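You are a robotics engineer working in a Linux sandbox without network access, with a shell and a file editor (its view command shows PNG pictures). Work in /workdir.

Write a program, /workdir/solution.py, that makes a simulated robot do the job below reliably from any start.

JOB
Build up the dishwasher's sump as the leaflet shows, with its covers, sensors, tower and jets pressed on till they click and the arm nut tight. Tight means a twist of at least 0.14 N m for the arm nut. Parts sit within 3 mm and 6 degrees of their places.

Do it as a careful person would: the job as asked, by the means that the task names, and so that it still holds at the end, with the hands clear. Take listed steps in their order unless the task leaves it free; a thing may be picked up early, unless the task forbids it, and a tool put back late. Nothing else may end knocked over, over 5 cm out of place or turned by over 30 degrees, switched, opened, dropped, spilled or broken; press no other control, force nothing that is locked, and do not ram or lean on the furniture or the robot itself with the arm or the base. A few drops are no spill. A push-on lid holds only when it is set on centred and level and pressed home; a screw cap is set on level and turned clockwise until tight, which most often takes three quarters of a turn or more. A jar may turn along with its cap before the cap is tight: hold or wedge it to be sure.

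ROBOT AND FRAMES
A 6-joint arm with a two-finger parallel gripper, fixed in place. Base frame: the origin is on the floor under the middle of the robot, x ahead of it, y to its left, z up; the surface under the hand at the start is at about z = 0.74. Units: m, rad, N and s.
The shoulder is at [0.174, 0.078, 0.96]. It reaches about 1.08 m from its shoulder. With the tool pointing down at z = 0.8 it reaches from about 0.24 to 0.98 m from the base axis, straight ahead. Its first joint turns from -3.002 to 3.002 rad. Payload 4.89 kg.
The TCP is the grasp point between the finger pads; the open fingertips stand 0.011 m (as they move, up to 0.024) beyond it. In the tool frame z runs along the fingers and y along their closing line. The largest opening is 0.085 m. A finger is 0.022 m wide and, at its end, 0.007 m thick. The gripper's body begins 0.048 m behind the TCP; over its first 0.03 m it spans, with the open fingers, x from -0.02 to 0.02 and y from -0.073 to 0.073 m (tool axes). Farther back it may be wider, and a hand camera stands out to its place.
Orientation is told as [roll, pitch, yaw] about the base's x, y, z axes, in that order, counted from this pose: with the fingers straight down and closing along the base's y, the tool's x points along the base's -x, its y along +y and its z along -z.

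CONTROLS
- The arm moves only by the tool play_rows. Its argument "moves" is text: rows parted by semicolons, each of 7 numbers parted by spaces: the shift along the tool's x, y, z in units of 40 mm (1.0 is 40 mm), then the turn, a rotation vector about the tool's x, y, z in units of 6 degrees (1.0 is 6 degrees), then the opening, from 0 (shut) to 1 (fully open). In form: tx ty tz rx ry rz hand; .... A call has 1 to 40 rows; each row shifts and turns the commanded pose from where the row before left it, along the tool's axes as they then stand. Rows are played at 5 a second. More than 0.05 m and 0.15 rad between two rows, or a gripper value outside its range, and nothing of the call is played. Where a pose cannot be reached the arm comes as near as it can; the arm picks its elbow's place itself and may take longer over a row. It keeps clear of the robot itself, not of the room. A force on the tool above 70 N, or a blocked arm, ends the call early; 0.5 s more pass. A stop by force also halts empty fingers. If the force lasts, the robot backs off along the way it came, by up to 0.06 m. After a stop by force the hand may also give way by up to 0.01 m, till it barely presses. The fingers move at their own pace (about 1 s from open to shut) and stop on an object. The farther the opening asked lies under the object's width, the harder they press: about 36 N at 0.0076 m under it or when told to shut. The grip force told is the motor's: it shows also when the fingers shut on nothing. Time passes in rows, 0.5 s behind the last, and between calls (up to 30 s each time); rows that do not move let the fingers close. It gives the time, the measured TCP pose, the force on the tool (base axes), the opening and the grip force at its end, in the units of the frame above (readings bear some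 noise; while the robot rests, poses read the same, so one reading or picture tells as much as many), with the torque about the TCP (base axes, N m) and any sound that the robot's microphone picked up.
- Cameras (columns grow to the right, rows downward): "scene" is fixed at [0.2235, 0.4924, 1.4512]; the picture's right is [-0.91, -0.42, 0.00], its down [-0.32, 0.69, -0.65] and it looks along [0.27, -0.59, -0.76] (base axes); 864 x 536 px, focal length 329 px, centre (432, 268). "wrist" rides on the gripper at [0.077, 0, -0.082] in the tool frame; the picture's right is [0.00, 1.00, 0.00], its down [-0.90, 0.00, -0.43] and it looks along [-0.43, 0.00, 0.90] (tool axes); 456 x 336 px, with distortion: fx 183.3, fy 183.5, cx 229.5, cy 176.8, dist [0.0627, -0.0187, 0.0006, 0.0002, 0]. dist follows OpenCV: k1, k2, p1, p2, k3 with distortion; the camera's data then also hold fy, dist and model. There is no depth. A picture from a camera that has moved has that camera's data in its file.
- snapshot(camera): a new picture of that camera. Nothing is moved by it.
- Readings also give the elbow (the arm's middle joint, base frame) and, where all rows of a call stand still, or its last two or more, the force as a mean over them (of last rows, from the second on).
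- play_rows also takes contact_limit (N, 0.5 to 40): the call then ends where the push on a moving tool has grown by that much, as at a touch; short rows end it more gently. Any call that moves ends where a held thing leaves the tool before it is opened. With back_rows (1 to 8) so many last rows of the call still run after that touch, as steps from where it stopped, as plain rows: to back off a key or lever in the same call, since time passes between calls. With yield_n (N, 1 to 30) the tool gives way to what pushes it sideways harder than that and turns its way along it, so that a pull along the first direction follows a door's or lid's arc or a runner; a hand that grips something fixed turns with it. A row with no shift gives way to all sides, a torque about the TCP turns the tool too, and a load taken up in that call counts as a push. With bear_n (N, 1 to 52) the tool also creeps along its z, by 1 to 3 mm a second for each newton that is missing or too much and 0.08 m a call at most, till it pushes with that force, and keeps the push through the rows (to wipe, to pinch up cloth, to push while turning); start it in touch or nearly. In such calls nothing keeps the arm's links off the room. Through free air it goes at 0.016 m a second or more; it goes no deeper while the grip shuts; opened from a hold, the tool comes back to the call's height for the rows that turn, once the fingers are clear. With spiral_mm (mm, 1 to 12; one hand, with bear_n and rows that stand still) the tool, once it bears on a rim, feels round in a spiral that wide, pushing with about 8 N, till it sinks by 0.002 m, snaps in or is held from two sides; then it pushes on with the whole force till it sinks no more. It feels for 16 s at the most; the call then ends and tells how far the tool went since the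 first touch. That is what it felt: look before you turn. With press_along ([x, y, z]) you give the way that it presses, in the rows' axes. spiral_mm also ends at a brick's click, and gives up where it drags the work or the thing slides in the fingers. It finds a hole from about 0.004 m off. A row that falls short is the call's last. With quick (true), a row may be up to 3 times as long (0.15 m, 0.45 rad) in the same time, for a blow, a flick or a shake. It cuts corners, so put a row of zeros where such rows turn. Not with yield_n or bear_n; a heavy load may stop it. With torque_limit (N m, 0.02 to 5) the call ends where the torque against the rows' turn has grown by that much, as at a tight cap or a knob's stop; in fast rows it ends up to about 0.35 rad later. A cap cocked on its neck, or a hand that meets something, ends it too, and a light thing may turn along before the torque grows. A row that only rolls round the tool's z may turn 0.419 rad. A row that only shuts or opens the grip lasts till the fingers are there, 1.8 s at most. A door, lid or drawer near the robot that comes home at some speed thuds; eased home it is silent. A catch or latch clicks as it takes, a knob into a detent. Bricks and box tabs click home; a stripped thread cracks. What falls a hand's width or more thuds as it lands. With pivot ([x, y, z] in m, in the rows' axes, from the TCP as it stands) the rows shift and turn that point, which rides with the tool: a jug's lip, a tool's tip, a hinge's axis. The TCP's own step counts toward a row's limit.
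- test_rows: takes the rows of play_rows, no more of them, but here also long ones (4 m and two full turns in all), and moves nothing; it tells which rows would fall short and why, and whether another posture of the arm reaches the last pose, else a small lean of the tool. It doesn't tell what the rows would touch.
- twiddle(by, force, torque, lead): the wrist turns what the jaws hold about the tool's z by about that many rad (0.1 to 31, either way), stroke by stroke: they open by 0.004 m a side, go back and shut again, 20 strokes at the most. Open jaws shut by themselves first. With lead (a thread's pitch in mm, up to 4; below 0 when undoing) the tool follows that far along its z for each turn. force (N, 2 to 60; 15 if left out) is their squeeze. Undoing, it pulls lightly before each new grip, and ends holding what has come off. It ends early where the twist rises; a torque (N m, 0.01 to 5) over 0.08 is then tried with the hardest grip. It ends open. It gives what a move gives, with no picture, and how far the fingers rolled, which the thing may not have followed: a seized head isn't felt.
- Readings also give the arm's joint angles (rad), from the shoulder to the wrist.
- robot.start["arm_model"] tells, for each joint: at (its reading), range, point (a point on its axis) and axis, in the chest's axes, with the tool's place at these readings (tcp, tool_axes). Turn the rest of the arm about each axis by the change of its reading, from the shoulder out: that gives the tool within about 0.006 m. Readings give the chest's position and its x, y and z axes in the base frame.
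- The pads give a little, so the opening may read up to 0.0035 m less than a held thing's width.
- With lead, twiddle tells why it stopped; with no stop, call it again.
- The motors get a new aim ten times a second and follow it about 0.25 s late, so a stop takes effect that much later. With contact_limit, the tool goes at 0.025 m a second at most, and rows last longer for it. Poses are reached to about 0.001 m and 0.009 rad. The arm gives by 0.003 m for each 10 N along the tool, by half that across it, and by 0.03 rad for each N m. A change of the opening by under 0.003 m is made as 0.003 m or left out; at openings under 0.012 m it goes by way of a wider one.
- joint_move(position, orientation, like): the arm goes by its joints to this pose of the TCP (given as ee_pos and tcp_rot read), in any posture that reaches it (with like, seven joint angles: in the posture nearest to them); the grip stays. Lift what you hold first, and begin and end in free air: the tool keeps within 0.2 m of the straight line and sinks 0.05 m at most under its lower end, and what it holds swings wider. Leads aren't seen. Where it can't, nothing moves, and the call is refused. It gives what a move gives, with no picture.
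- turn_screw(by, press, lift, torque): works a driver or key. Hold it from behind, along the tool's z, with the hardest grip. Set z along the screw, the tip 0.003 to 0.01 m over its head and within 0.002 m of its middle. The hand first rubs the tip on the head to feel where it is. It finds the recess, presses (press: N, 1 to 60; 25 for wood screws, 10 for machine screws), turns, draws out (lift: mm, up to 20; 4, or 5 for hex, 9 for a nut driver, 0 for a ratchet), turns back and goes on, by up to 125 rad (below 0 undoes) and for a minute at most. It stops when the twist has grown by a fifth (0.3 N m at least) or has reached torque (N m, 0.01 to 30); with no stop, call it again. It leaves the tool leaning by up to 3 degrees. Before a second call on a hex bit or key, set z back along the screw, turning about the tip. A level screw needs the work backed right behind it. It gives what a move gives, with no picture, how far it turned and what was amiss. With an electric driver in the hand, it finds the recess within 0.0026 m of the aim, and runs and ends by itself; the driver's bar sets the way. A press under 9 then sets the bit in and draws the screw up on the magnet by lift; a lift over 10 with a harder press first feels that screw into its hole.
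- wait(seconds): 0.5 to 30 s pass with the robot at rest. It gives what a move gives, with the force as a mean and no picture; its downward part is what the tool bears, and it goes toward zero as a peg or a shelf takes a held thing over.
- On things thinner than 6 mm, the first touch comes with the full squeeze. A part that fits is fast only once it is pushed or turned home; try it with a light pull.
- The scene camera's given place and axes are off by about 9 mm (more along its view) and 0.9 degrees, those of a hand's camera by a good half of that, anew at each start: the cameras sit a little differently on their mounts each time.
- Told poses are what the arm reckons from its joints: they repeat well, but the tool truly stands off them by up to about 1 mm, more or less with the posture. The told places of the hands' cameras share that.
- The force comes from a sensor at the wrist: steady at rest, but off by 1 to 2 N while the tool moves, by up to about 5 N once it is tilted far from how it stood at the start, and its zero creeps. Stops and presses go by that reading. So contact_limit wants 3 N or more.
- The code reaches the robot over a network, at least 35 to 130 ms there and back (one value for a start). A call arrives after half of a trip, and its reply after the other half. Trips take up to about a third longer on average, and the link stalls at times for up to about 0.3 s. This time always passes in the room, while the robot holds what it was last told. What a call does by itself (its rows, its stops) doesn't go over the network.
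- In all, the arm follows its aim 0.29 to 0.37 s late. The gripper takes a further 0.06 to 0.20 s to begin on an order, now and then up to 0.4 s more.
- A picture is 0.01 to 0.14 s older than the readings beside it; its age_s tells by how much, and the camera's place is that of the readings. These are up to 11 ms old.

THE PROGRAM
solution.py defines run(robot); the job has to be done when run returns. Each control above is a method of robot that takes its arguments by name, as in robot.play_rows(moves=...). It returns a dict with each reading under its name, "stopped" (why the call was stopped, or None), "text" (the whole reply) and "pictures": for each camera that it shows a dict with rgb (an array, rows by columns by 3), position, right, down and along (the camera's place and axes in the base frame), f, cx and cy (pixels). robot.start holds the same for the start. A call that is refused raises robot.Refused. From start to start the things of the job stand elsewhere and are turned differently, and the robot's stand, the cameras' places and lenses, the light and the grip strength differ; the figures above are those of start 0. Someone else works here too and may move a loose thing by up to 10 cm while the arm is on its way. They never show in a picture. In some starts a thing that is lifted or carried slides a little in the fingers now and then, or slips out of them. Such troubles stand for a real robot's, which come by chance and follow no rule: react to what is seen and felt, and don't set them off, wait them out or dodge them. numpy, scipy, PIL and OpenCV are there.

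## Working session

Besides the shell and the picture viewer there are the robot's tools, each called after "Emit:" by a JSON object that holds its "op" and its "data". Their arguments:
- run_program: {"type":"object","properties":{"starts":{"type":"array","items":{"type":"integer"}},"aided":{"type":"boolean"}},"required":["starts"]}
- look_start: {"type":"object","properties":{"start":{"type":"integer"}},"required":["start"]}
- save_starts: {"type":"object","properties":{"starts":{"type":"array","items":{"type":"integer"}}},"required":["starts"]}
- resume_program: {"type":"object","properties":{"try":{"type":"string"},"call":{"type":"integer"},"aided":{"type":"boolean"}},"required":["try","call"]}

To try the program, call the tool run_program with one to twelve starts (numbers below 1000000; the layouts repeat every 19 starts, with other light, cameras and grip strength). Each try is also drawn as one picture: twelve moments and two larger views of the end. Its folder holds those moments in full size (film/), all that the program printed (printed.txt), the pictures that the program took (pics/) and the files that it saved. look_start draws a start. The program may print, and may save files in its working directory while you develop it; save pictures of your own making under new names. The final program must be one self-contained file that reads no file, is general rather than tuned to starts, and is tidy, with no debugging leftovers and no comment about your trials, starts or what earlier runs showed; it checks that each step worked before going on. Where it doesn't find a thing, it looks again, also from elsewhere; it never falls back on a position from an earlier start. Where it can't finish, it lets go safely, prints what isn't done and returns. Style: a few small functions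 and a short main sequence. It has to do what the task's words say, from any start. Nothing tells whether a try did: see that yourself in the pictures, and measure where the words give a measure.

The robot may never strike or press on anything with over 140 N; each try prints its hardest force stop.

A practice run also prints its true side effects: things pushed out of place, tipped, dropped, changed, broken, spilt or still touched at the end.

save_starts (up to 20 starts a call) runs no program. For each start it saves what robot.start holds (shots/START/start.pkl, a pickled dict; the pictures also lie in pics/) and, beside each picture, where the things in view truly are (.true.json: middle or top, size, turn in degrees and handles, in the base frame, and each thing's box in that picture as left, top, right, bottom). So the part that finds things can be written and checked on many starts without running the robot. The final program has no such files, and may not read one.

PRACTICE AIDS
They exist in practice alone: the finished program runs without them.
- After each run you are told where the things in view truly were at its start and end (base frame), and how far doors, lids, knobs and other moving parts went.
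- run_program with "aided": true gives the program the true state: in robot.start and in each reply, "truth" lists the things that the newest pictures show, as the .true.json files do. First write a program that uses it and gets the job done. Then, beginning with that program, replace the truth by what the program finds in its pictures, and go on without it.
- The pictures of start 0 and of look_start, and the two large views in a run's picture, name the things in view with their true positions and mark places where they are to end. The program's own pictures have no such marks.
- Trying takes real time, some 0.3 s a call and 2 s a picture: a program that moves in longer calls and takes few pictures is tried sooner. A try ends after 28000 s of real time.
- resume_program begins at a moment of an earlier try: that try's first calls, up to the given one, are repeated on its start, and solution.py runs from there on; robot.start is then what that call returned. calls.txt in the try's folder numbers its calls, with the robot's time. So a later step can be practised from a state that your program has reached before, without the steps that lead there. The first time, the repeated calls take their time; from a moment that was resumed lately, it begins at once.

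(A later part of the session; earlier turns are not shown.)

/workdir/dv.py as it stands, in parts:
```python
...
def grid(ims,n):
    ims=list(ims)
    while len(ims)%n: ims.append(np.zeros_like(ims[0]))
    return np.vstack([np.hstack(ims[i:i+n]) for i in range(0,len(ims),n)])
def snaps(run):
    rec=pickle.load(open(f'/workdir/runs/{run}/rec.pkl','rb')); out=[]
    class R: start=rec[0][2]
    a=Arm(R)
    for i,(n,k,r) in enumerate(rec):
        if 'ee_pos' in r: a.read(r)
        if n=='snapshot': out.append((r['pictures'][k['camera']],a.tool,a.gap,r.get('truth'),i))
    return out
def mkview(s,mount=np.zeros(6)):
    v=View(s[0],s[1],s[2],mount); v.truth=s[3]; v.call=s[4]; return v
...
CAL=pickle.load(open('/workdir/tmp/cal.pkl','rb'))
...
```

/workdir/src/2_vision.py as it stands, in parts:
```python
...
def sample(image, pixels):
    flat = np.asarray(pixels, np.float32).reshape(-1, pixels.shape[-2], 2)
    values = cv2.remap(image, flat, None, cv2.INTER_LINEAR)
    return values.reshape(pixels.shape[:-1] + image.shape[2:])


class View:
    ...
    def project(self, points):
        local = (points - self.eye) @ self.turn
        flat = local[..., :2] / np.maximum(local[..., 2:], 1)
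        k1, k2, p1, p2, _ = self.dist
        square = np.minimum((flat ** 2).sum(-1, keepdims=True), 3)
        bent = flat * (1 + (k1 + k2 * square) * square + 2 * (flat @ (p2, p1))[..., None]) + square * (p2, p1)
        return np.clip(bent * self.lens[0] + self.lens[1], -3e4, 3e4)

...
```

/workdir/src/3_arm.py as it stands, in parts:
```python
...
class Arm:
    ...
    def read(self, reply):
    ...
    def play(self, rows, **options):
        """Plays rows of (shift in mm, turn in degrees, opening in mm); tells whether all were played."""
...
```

View /workdir/tmp/a.jpg

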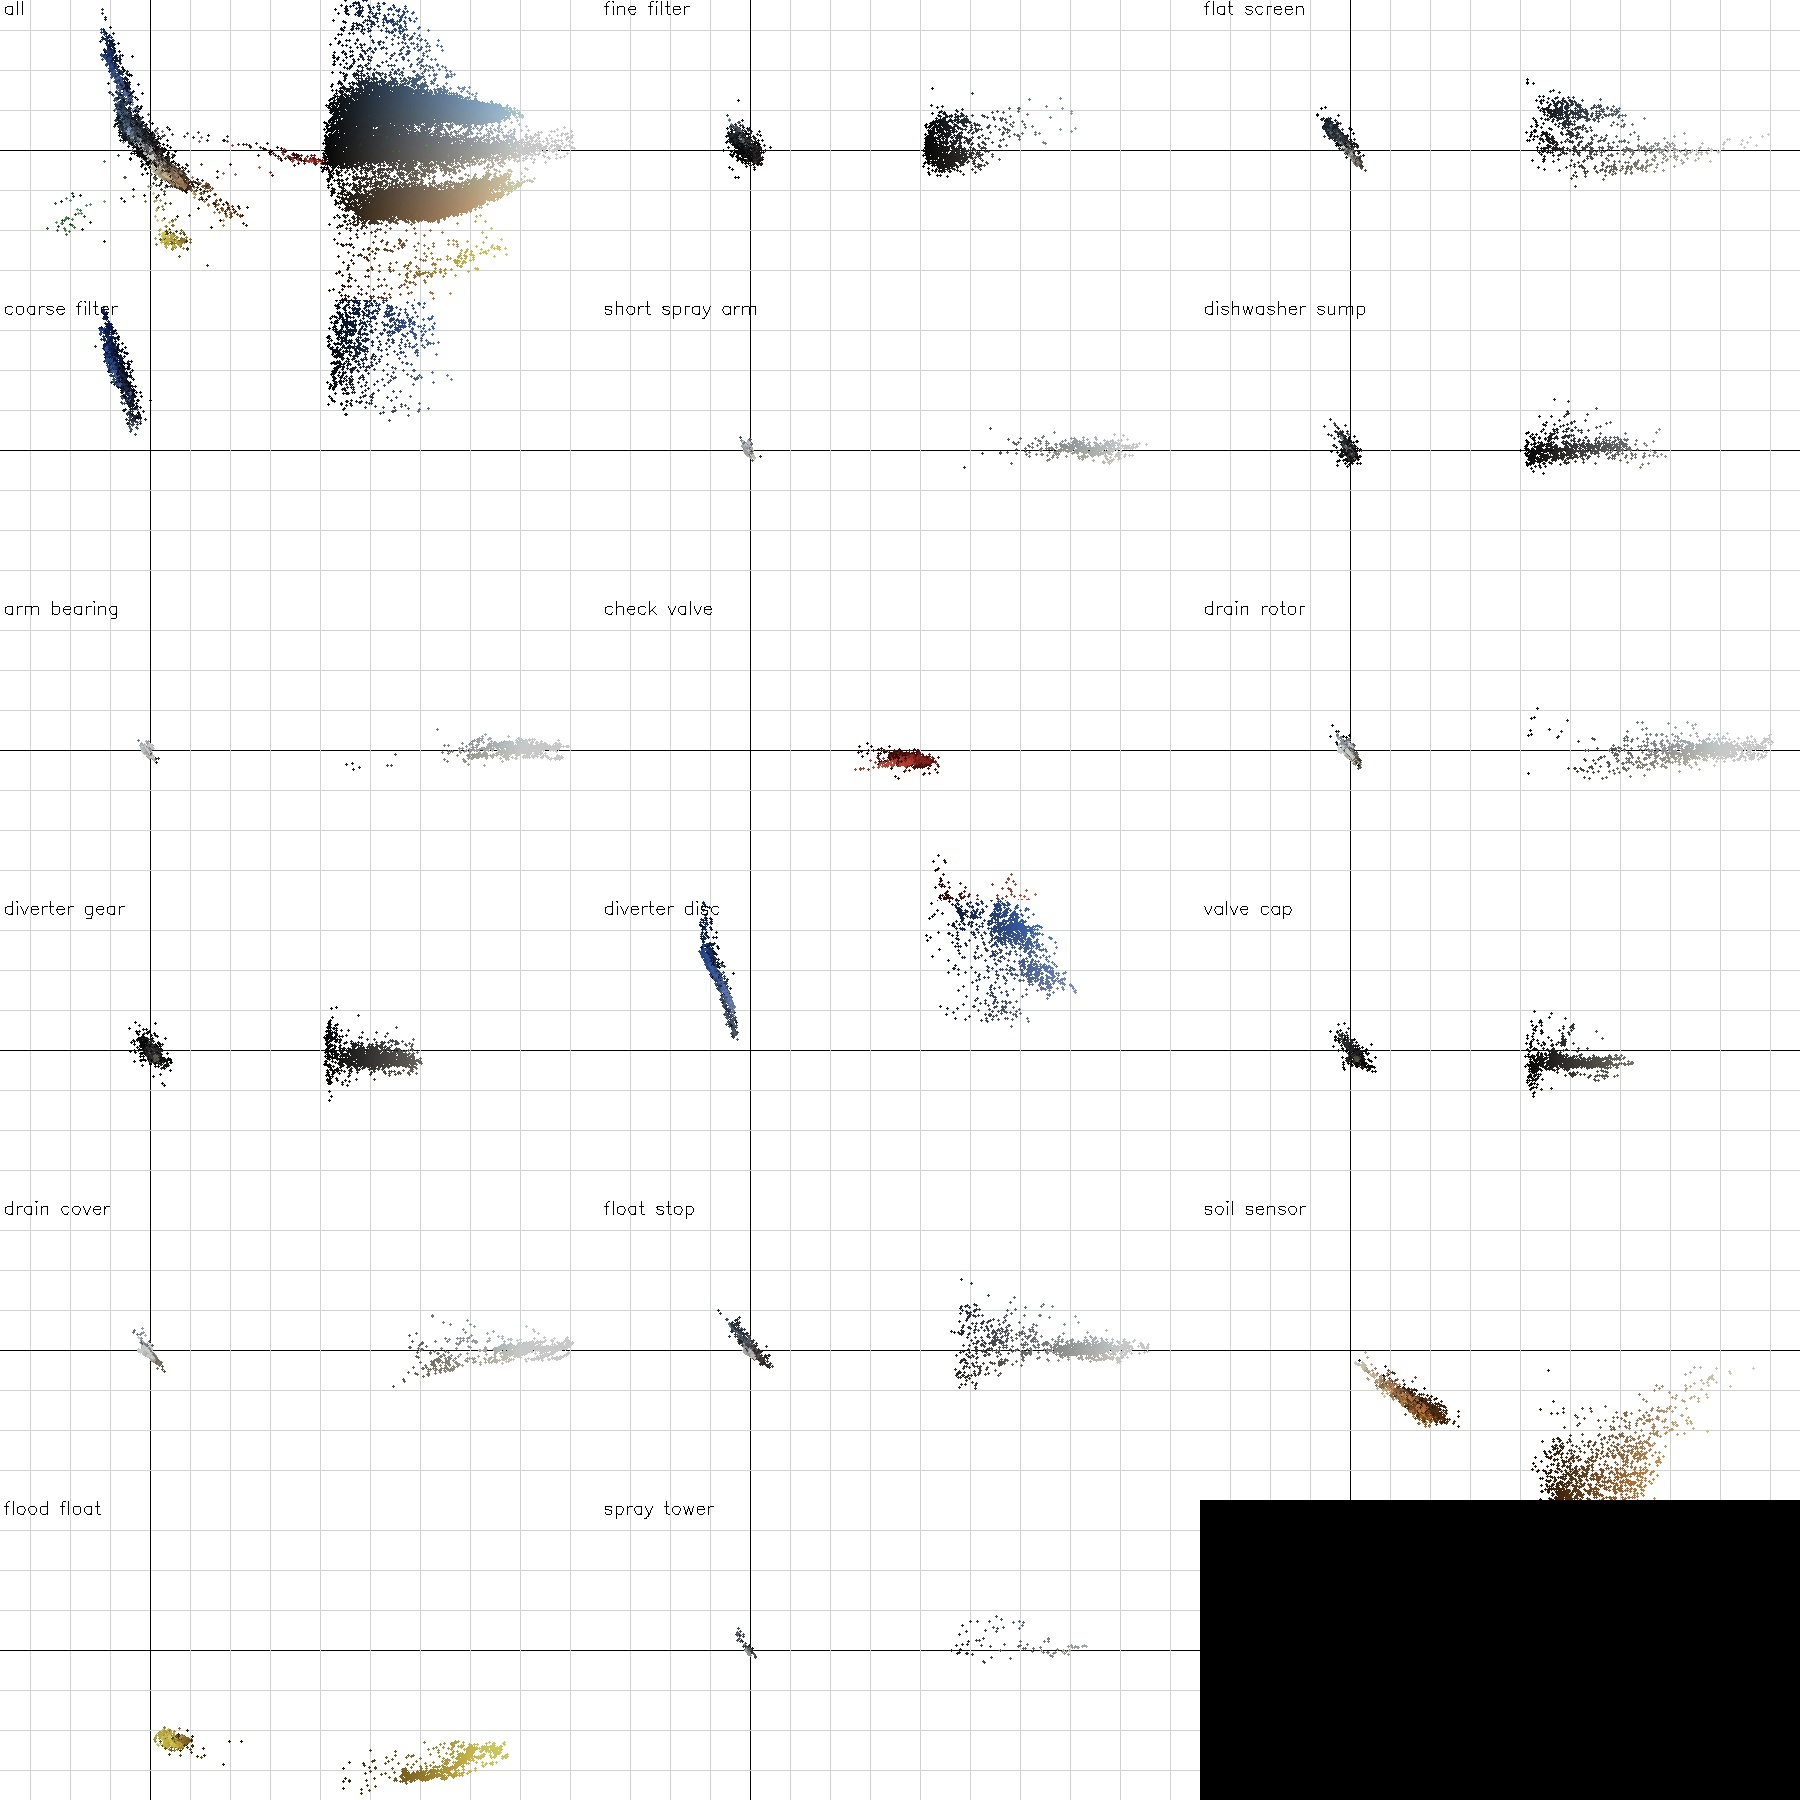

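```bash
cd /workdir; cat > tmp/a.py <<'E'
exec(open('dv.py').read()); exec(open('tmp/shapes0.py').read())
seen=set()
for s in CAL:
    for x in snaps(f'011_start{s}'):
        for t in x[3]:
            if ('tray' in t['name'] or 'leaf' in t['name']) and (s,t['name']) not in seen and s in (2,4,16): seen.add((s,t['name'])); print(s,t)
ims=[]
for s,idx,c in ((2,7,(710,-120)),(2,2,(710,480))):
  for z in (4,12):
    v=mkview(snaps(f'011_start{s}')[idx],CAL[s][1])
    w,u=np.meshgrid(np.arange(-170,170,.4),np.arange(-170,170,.4)); im=sample(v.rgb,v.project(np.dstack([u+c[0],w+c[1],0*u+z])))
    im=(np.clip(im[:,:,::-1]/255*1.1,0,1)**0.9*255).astype(np.uint8).copy()
    for x in range(-170,170,10):
        for y in range(-170,171,10): cv2.circle(im,(int((y+170)*2.5),int((x+170)*2.5)),1+(x%50==0 and y%50==0),(0,0,255),-1)
    ims.append(im)
cv2.imwrite('tmp/a.jpg',grid(ims,2))
E
python tmp/a.py
```

```text
(no output)
```

View /workdir/tmp/a.jpg

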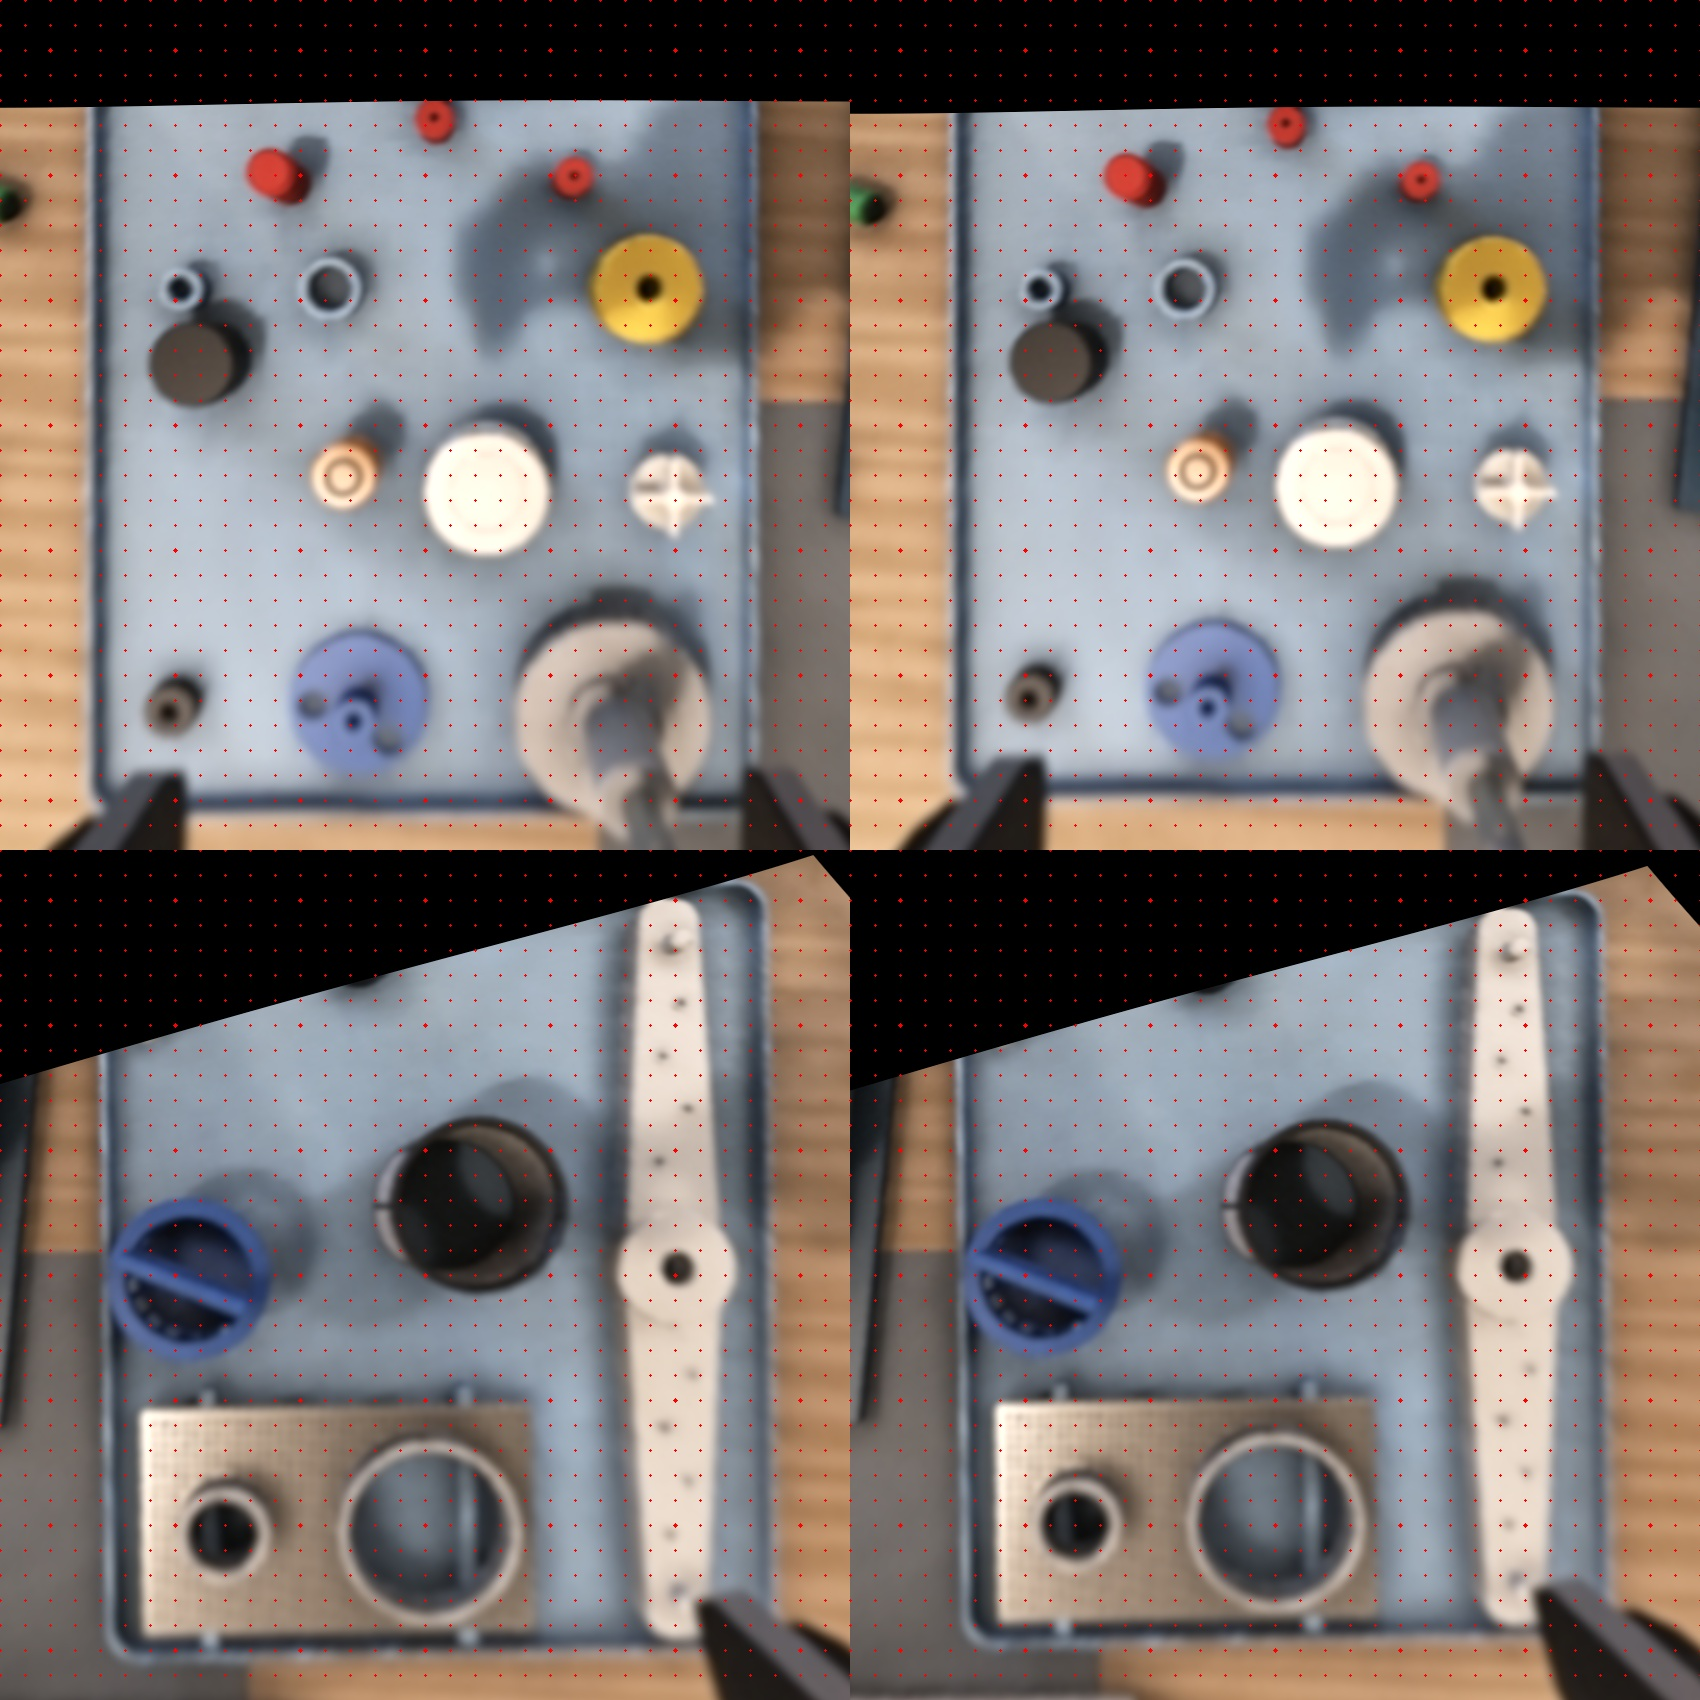

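```bash
cd /workdir; cat > tmp/exp.py <<'E'

def run(robot):
    arm = Arm(robot); arm.opening = h = 18
    def T():
        r = robot.snapshot(camera='wrist'); print([(t['name'], t['foot_top_z'], t['yaw']) for t in r['truth'] if t['name'] in ('arm nut', 'short spray arm', 'dishwasher sump')])
    print(arm.joints)
    arm.play([[0, 0, 0, 0, 0, 23, h]] * int((160 - arm.joints[-1]) // 23), bear_n=4, torque_limit=0.15)
    total = 0
    for k in range(7):
        n = int((arm.joints[-1] + 165) // 23)
        arm.play([[0, 0, 0, 0, 0, 0, 40]] + [[0, 0, 0, 0, 0, -23, 40]] * n + [[0, 0, 0, 0, 0, 0, 40], [0, 0, 0, 0, 0, 0, h]])
        if k < 5:
            arm.play([[0, 0, 23 / 180, 0, 0, 23, h]] * 13, torque_limit=0.15); print('stroke', k, arm.joints[-1], arm.pose[2], arm.stopped)
            if k >= 3: T()
            continue
        for i in range(40):
            arm.play([[0, 0, 4 / 180, 0, 0, 4, h]] * 2); print('step', arm.joints[-1], arm.twist)
            if abs(arm.twist) > 0.3 or arm.joints[-1] > 155: break
        T()
        if abs(arm.twist) > 0.3: break
    for i in range(6):
        arm.play([[0, 0, 0, 0, 0, 3, h]]); print('over', arm.joints[-1], arm.twist)
    T()
E
cat src/0_head.py src/3_arm.py tmp/exp.py src/dev.py > solution.py
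```

```text
(no output)
```

Emit:
{"op": "resume_program", "data": {"try": "runs/006_start0", "call": 105, "aided": true}}

```text
start 0: the program ran to its end; ended at 231 s after 48 calls; force stops 0; side effects: su nut is still touched; picture: runs/012_start0/film.png
truly, at the start (base frame, m): dishwasher sump middle [0.648, 0.182, 0.767], turned -87.0 degrees; check valve middle [0.612, -0.233, 0.757], turned 26.0 degrees; drain rotor middle [0.73, -0.028, 0.758], turned -90.0 degrees; flood float middle [0.664, -0.013, 0.754], turned 49.0 degrees; diverter gear middle [0.824, -0.283, 0.744], turned 13.0 degrees; diverter disc middle [0.818, -0.145, 0.751], turned -90.0 degrees; fine filter middle [0.671, 0.481, 0.768], turned -109.0 degrees; flat screen middle [0.805, 0.44, 0.758], turned -90.0 degrees; coarse filter middle [0.685, 0.398, 0.766], turned -90.0 degrees; arm bearing middle [0.59, 0.519, 0.747], turned 93.0 degrees; short spray arm middle [0.71, 0.568, 0.755], turned 0.0 degrees; valve cap middle [0.767, -0.32, 0.75], turned -39.0 degrees; drain cover middle [0.727, -0.111, 0.754], turned 169.0 degrees; float stop middle [0.668, -0.299, 0.747], turned 151.0 degrees; soil sensor middle [0.708, -0.231, 0.757], turned -3.0 degrees; heat probe middle [0.72, -0.19, 0.751], turned 80.0 degrees
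truly, at the end (base frame, m): dishwasher sump middle [0.647, 0.182, 0.767], turned -87.0 degrees; check valve middle [0.612, -0.233, 0.757], turned 25.0 degrees; drain rotor middle [0.73, -0.028, 0.758], turned -90.0 degrees; flood float middle [0.664, -0.013, 0.754], turned 49.0 degrees; fine filter middle [0.643, 0.259, 0.785], turned -106.0 degrees; flat screen middle [0.644, 0.225, 0.802], turned -87.0 degrees; coarse filter middle [0.643, 0.258, 0.805], turned -87.0 degrees; short spray arm middle [0.646, 0.181, 0.845], turned -89.0 degrees; valve cap middle [0.767, -0.32, 0.75], turned -39.0 degrees; drain cover middle [0.727, -0.111, 0.754], turned 169.0 degrees; float stop middle [0.668, -0.299, 0.747], turned 151.0 degrees; soil sensor middle [0.576, 0.173, 0.775], turned 87.0 degrees; heat probe middle [0.721, -0.188, 0.751], turned 53.0 degrees; spray tower middle [0.646, 0.182, 0.816], turned -89.0 degrees; arm nut middle [0.646, 0.182, 0.858], turned -133.0 degrees; end jet middle [0.606, -0.074, 0.75], turned -115.0 degrees
sim 231 wall 925 over 60.905413622406506 0.37
over 63.598315259521385 0.5
[('dishwasher sump', [0.74, 0.795], -87.0), ('short spray arm', [0.834, 0.856], -89.0), ('arm nut', [0.851, 0.866], -133.0)]
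```

```bash
cd /workdir; grep -v '^step\|^over' $(ls -d runs/*|tail -1)/log.txt | cut -c1-190 | sed 's/play n//; s/p([0-9. ]* \([0-9.]*\))/z\1/'
```

```text
[   4.52636658   24.00693162    0.           99.98113525  124.21724998
   89.72519072 -115.62288306]
   #1 t150 w35 11 {'bear_n': 4, 'torque_limit': 0.15} z146.0 y-133 l0 F[-1.0, -0.6, 2.9] T0.050 g29.7/36 
   #2 t155 w57 16  z145.0 y166 l0 F[-0.5, -2.5, 0.2] T0.040 g29.7/36 
   #3 t158 w99 13 {'torque_limit': 0.15} z143.5 y-133 l0 F[-0.5, -1.2, 0.1] T0.040 g29.7/36 
stroke 0 137.50987083139756 143.5 None
   #4 t163 w131 16  z143.6 y166 l0 F[-0.7, -1.3, 0.5] T0.020 g30.1/36 
   #5 t166 w180 13 {'torque_limit': 0.15} z142.1 y-133 l0 F[-0.6, -0.8, 0.1] T0.050 g30.1/36 
stroke 1 137.39527927237143 142.10000000000002 None
   #6 t172 w205 16  z142.0 y166 l0 F[0.0, -1.0, 0.4] T0.020 g30.1/36 
   #7 t175 w243 13 {'torque_limit': 0.15} z140.8 y-133 l-0 F[-1.2, -0.4, -0.1] T0.050 g30.1/36 
stroke 2 137.6817581699368 140.80000000000007 None
   #8 t180 w270 16  z140.9 y166 l-0 F[-0.9, -1.6, 0.5] T0.040 g30.1/36 
   #9 t183 w316 13 {'torque_limit': 0.15} z139.2 y-133 l0 F[-0.9, -0.9, 0.5] T0.060 g30.1/36 
stroke 3 137.62446239042376 139.19999999999993 None
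   #10 snapshot
[('dishwasher sump', [0.74, 0.795], -87.0), ('short spray arm', [0.834, 0.856], -87.0), ('arm nut', [0.853, 0.868], 14.0)]
   #11 t188 w352 16  z139.2 y166 l-0 F[-0.6, -1.6, 0.0] T0.030 g30.1/36 
   #12 t191 w406 13 {'torque_limit': 0.15} z137.6 y-133 l0 F[-0.6, -1.5, 0.5] T0.040 g30.1/36 
stroke 4 137.50987083139756 137.60000000000002 None
   #13 snapshot
[('dishwasher sump', [0.74, 0.795], -87.0), ('short spray arm', [0.834, 0.856], -87.0), ('arm nut', [0.852, 0.867], 75.0)]
   #14 t196 w441 16  z137.8 y166 l-0 F[-0.8, -3.2, 0.3] T0.020 g30.1/36 
   #15 t197 w458 2  z137.8 y158 l-0 F[-0.1, -1.3, 0.0] T0.050 g30.1/36 
   #16 t198 w474 2  z137.7 y150 l-0 F[-0.9, -1.0, -0.5] T0.030 g30.1/36 
   #17 t200 w490 2  z137.7 y142 l-0 F[-0.6, -0.7, 0.5] T0.060 g30.1/36 
   #18 t201 w504 2  z137.7 y134 l-0 F[-0.1, -0.8, -0.1] T0.060 g30.1/36 
   #19 t202 w519 2  z137.6 y126 l-0 F[-0.6, -0.6, -0.3] T0.040 g30.1/35 
   #20 t203 w534 2  z137.6 y118 l-0 F[-3.5, -1.9, 0.6] T0.050 g30.1/36 
   #21 t204 w547 2  z137.5 y110 l-0 F[-4.0, -2.2, 0.8] T0.050 g30.1/36 
   #22 t205 w559 2  z137.5 y102 l0 F[-3.6, -2.1, 1.3] T0.060 g30.1/36 
   #23 t206 w573 2  z137.5 y94 l0 F[-4.0, -1.2, 1.0] T0.050 g30.1/36 
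   #24 t207 w587 2  z137.4 y86 l0 F[-4.2, -1.4, 0.5] T0.060 g30.1/36 
   #25 t208 w599 2  z137.4 y78 l0 F[-4.1, -1.5, 0.3] T0.050 g30.1/36 
   #26 t209 w611 2  z137.3 y70 l0 F[-4.4, -1.3, 0.0] T0.040 g30.1/36 
   #27 t210 w626 2  z137.3 y62 l0 F[-3.8, -1.1, 0.4] T0.050 g30.1/36 
   #28 t211 w638 2  z137.2 y54 l0 F[-4.1, -1.4, -0.2] T0.060 g30.1/36 
   #29 t212 w650 2  z137.2 y46 l0 F[-3.8, -0.8, -0.2] T0.060 g30.1/35 
   #30 t213 w663 2  z137.1 y38 l0 F[-3.1, -1.3, 0.4] T0.050 g30.1/36 
   #31 t215 w680 2  z137.1 y30 l0 F[-3.5, -2.1, 0.3] T0.040 g30.1/36 
   #32 t216 w694 2  z137.1 y22 l0 F[-3.5, -1.1, 0.1] T0.050 g30.1/36 
   #33 t217 w709 2  z137.2 y14 l0 F[-3.7, -1.4, -0.5] T0.050 g30.1/36 
   #34 t218 w725 2  z137.2 y6 l0 F[-4.2, -1.6, 0.3] T0.050 g30.1/36 
   #35 t219 w740 2  z137.2 y-2 l0 F[-3.6, -1.3, 0.1] T0.060 g30.1/36 
   #36 t220 w754 2  z137.1 y-10 l0 F[-4.1, -1.7, 0.1] T0.050 g30.1/36 
   #37 t221 w770 2  z137.1 y-18 l0 F[-3.4, -1.3, 0.1] T0.120 g30.1/36 
   #38 t222 w785 2  z137.1 y-25 l0 F[-3.4, -1.7, 0.3] T0.180 g30.1/36 
   #39 t223 w798 2  z137.0 y-33 l0 F[-3.4, -1.3, 0.1] T0.270 g30.1/36 
   #40 t224 w815 2  z137.1 y-41 l-0 F[-3.5, -2.2, 0.5] T0.360 g30.1/36 
   #41 snapshot
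[('dishwasher sump', [0.74, 0.795], -87.0), ('short spray arm', [0.834, 0.856], -88.0), ('arm nut', [0.851, 0.866], -132.0)]
   #42 t226 w844 1  z137.1 y-44 l-0 F[-0.9, -1.0, 0.3] T0.270 g30.1/36 
   #43 t228 w869 1  z137.3 y-47 l-0 F[-0.4, -1.0, -2.2] T0.260 g29.7/36 
   #44 t229 w882 1  z137.5 y-50 l-0 F[-0.9, -0.4, -2.8] T0.230 g29.7/36 
   #45 t230 w895 1  z137.8 y-54 l-0 F[-1.3, -1.6, -0.1] T0.200 g29.0/36 
   #46 t230 w909 1  z137.9 y-56 l-0 F[-0.4, -0.8, -0.1] T0.370 g29.0/36 
   #47 t231 w923 1  z138.0 y-59 l-0 F[-1.2, -0.7, 0.2] T0.500 g29.7/36 
   #48 snapshot
[('dishwasher sump', [0.74, 0.795], -87.0), ('short spray arm', [0.834, 0.856], -89.0), ('arm nut', [0.851, 0.866], -133.0)]
```

```bash
cd /workdir && ls && cat src/0_head.py src/1_shapes.py
```

```text
base.py
dv.py
lib.py
log.sh
pics
runs
shots
solution.py
src
start0
tmp
"""Builds up the dishwasher sump with the wrist camera and the force sensor.

Lengths are in mm with z counted from the table top, angles in degrees. A hand pose is
(x, y, z, yaw, lean): the closing line stays level, and a positive lean raises the camera.
"""
from dataclasses import dataclass

import cv2
import numpy as np
from scipy.optimize import least_squares
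from scipy.spatial.transform import Rotation

TABLE = np.array([0.0, 0.0, 740.0])
FULL_GAP = 85.0


class Trouble(Exception):
    """A step did not work out."""


# ---------------------------------------------------------------- frames

def frame(x=0.0, y=0.0, z=0.0, yaw=0.0, pitch=0.0):
    c, s, k, t = np.cos(np.radians(yaw)), np.sin(np.radians(yaw)), np.cos(np.radians(pitch)), np.sin(np.radians(pitch))
    return np.array([[c * k, -s, c * t, x], [s * k, c, s * t, y], [-t, 0, k, z], [0, 0, 0, 1]])


def hand_frame(pose):
    return frame(*pose) @ np.diag([-1.0, 1.0, -1.0, 1.0])


def pose_of(tool):
    """The hand pose of a tool frame."""
    yaw = np.degrees(np.arctan2(-tool[0, 1], tool[1, 1]))
    return np.array([*tool[:3, 3], yaw, np.degrees(np.arctan2(tool[2, 0], -tool[2, 2]))])


def carry(place, points):
    return points @ place[:3, :3].T + place[:3, 3]


def heading(place):
    return np.degrees(np.arctan2(-place[0, 1], place[1, 1]))


def wrap(angle, period=360.0):
    return (angle + period / 2) % period - period / 2


def raised(pose, z):
    return np.array([pose[0], pose[1], z, pose[3], pose[4]])


# ---------------------------------------------------------------- shapes

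def outline(radius, x=0.0, y=0.0, long=0.0, wide=0.0, taper=0.0):
    """Points and outward normals round a rectangle with rounded corners."""
    count = 4 * int(np.clip(radius / 2.2, 5, 11)) if radius > 2 else 0
    turn = (np.arange(count) + 0.5) * 2 * np.pi / max(count, 1)
    normals = [np.c_[np.cos(turn), np.sin(turn)]]
    points = [np.sign(normals[0]) * (long, wide) + radius * normals[0]]
    for axis, (half, other) in enumerate(((long, wide), (wide, long))):
        count = int(min(half / 1.5, 8 + half / 10))
        for sign in (-1, 1):
            run = ((np.arange(count) + 0.5) / max(count, 1) * 2 - 1) * half
            points.append(np.roll(np.c_[run, np.full(count, sign * (other + radius))], axis, 1))
            normals.append(np.roll(np.tile((0, sign), (count, 1)), axis, 1))
    points = np.vstack(points)
    points[:, 1] -= np.sign(points[:, 1]) * taper * np.minimum(abs(points[:, 0]), long)
    return points + (x, y), np.vstack(normals)


def level(points, z):
    return np.c_[points, np.full(len(points), float(z))]


class Shape:
    """Upright prisms (bottom, top, *outline) with lines (height, *outline) drawn on their faces."""

    def __init__(self, prisms, lines=()):
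        self.prisms = np.array([(*prism, 0, 0, 0, 0, 0)[:8] for prism in prisms], float)
        self.height = self.prisms[:, 1].max()
        self.walls = [(outline(*prism[2:])[0], *prism[:2]) for prism in self.prisms]
        self.corners = np.vstack([level(points, z) for points, *ends in self.walls for z in ends])
        self.radius = np.hypot(*self.corners[:, :2].T).max()
        points, tangents, probes = [], [], []
        loops = [(prism[i], prism[2:], 0.4, 0.3 - 0.6 * i) for prism in self.prisms for i in (0, 1)]
        for z, size, out, up in loops + [(line[0], line[1:], 0, 0.3 if line[0] else -0.3) for line in lines]:
            rim, normals = outline(*size)
            free = self.distance(level(rim + out * normals, z + up)).min(-1) > 0
            points.append(level(rim, z)[free])
            tangents.append(level(normals[:, ::-1] * (-1, 1), 0)[free])
            probes.append(level(rim + out * normals, z - up if out and z in (0, self.height) else z + up)[free])
        self.points, self.tangents, self.probes = np.vstack(points), np.vstack(tangents), np.vstack(probes)

    def plan_distance(self, points):
        """Distance, seen from above, of points (..., 1 or prisms, 2) from each prism."""
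        _, _, radius, x, y, long, wide, taper = self.prisms.T
        run = abs(points[..., 0] - x)
        a, b = run - long, abs(points[..., 1] - y) - wide + taper * np.minimum(run, long)
        return np.hypot(np.maximum(a, 0), np.maximum(b, 0)) + np.minimum(np.maximum(a, b), 0) - radius

    def distance(self, points):
        flat, z = self.plan_distance(points[..., None, :2]), points[..., 2:]
        upright = np.maximum(z - self.prisms[:, 1], self.prisms[:, 0] - z)
        return np.hypot(np.maximum(flat, 0), np.maximum(upright, 0)) + np.minimum(np.maximum(flat, upright), 0)

    def hides(self, points, eye):
        """Whether the shape stands between each point and the eye."""
        rays = (eye - points)[:, None]
        ends = (self.prisms[:, :2].T[:, None] - points[:, 2:]) / (rays[..., 2] + 1e-9)
        near, far = np.maximum(ends.min(0), 0), np.minimum(ends.max(0), 1)
        closest = ((self.prisms[:, 3:5] - points[:, None, :2]) * rays[..., :2]).sum(-1) / (rays[..., :2] ** 2).sum(-1)
        along = np.stack([near, far, np.clip(closest, near, far)])[..., None]
        return ((self.plan_distance(points[:, None, :2] + along * rays[..., :2]).min(0) < 0) & (near < far)).any(1)

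    def edges(self, eye):
        """Points and directions of the edges that the eye sees."""
        points, tangents, probes = [self.points], [self.tangents], [self.probes]
        for rim, bottom, top in self.walls:
            heights = np.linspace(bottom, top, int(min((top - bottom) / 3, 8)) + 2)[1:-1]
            middle, ahead = rim.mean(0), rim.mean(0) - eye[:2]
            if len(heights) and np.hypot(*ahead) > 1.3 * np.hypot(*(rim - middle).T).max():
                bearing = (rim - eye[:2]) @ (-ahead[1], ahead[0]) / ((rim - eye[:2]) @ ahead)
                for side in rim[[bearing.argmin(), bearing.argmax()]]:
                    out = (side - middle) * 0.5 / np.hypot(*(side - middle))
                    points.append(np.c_[np.tile(side, (len(heights), 1)), heights])
                    tangents.append(np.tile((0, 0, 1), (len(heights), 1)))
                    probes.append(points[-1] + (*out, 0))
        seen = ~self.hides(np.vstack(probes), eye)
        return np.vstack(points)[seen], np.vstack(tangents)[seen]


def finger_reach(gap):
    """How far the fingertips stand beyond the TCP."""
    return np.interp(gap, (0, 20, 40, 60, 85), (24, 24.1, 22.4, 18.7, 11))


def finger_blocks(gap):
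    """Convex pieces of both fingers in the tool frame, each as two rectangles (x, inner y, outer y, z)."""
    half, tip = gap / 2, finger_reach(gap)
    pad, base = (11, half, half + 7, tip), (11, half, half + 14, tip - 37)
    joint, palm = (19, half + 6, half + 27, tip - 50), (20, 10, 48 + 0.3 * gap, -58)
    return [np.array([(x * sign, y * side, z) for x, *span, z in piece for sign in (-1, 1) for y in span])
            for side in (-1, 1) for piece in ((pad, base), (base, joint), (joint, palm))]
```

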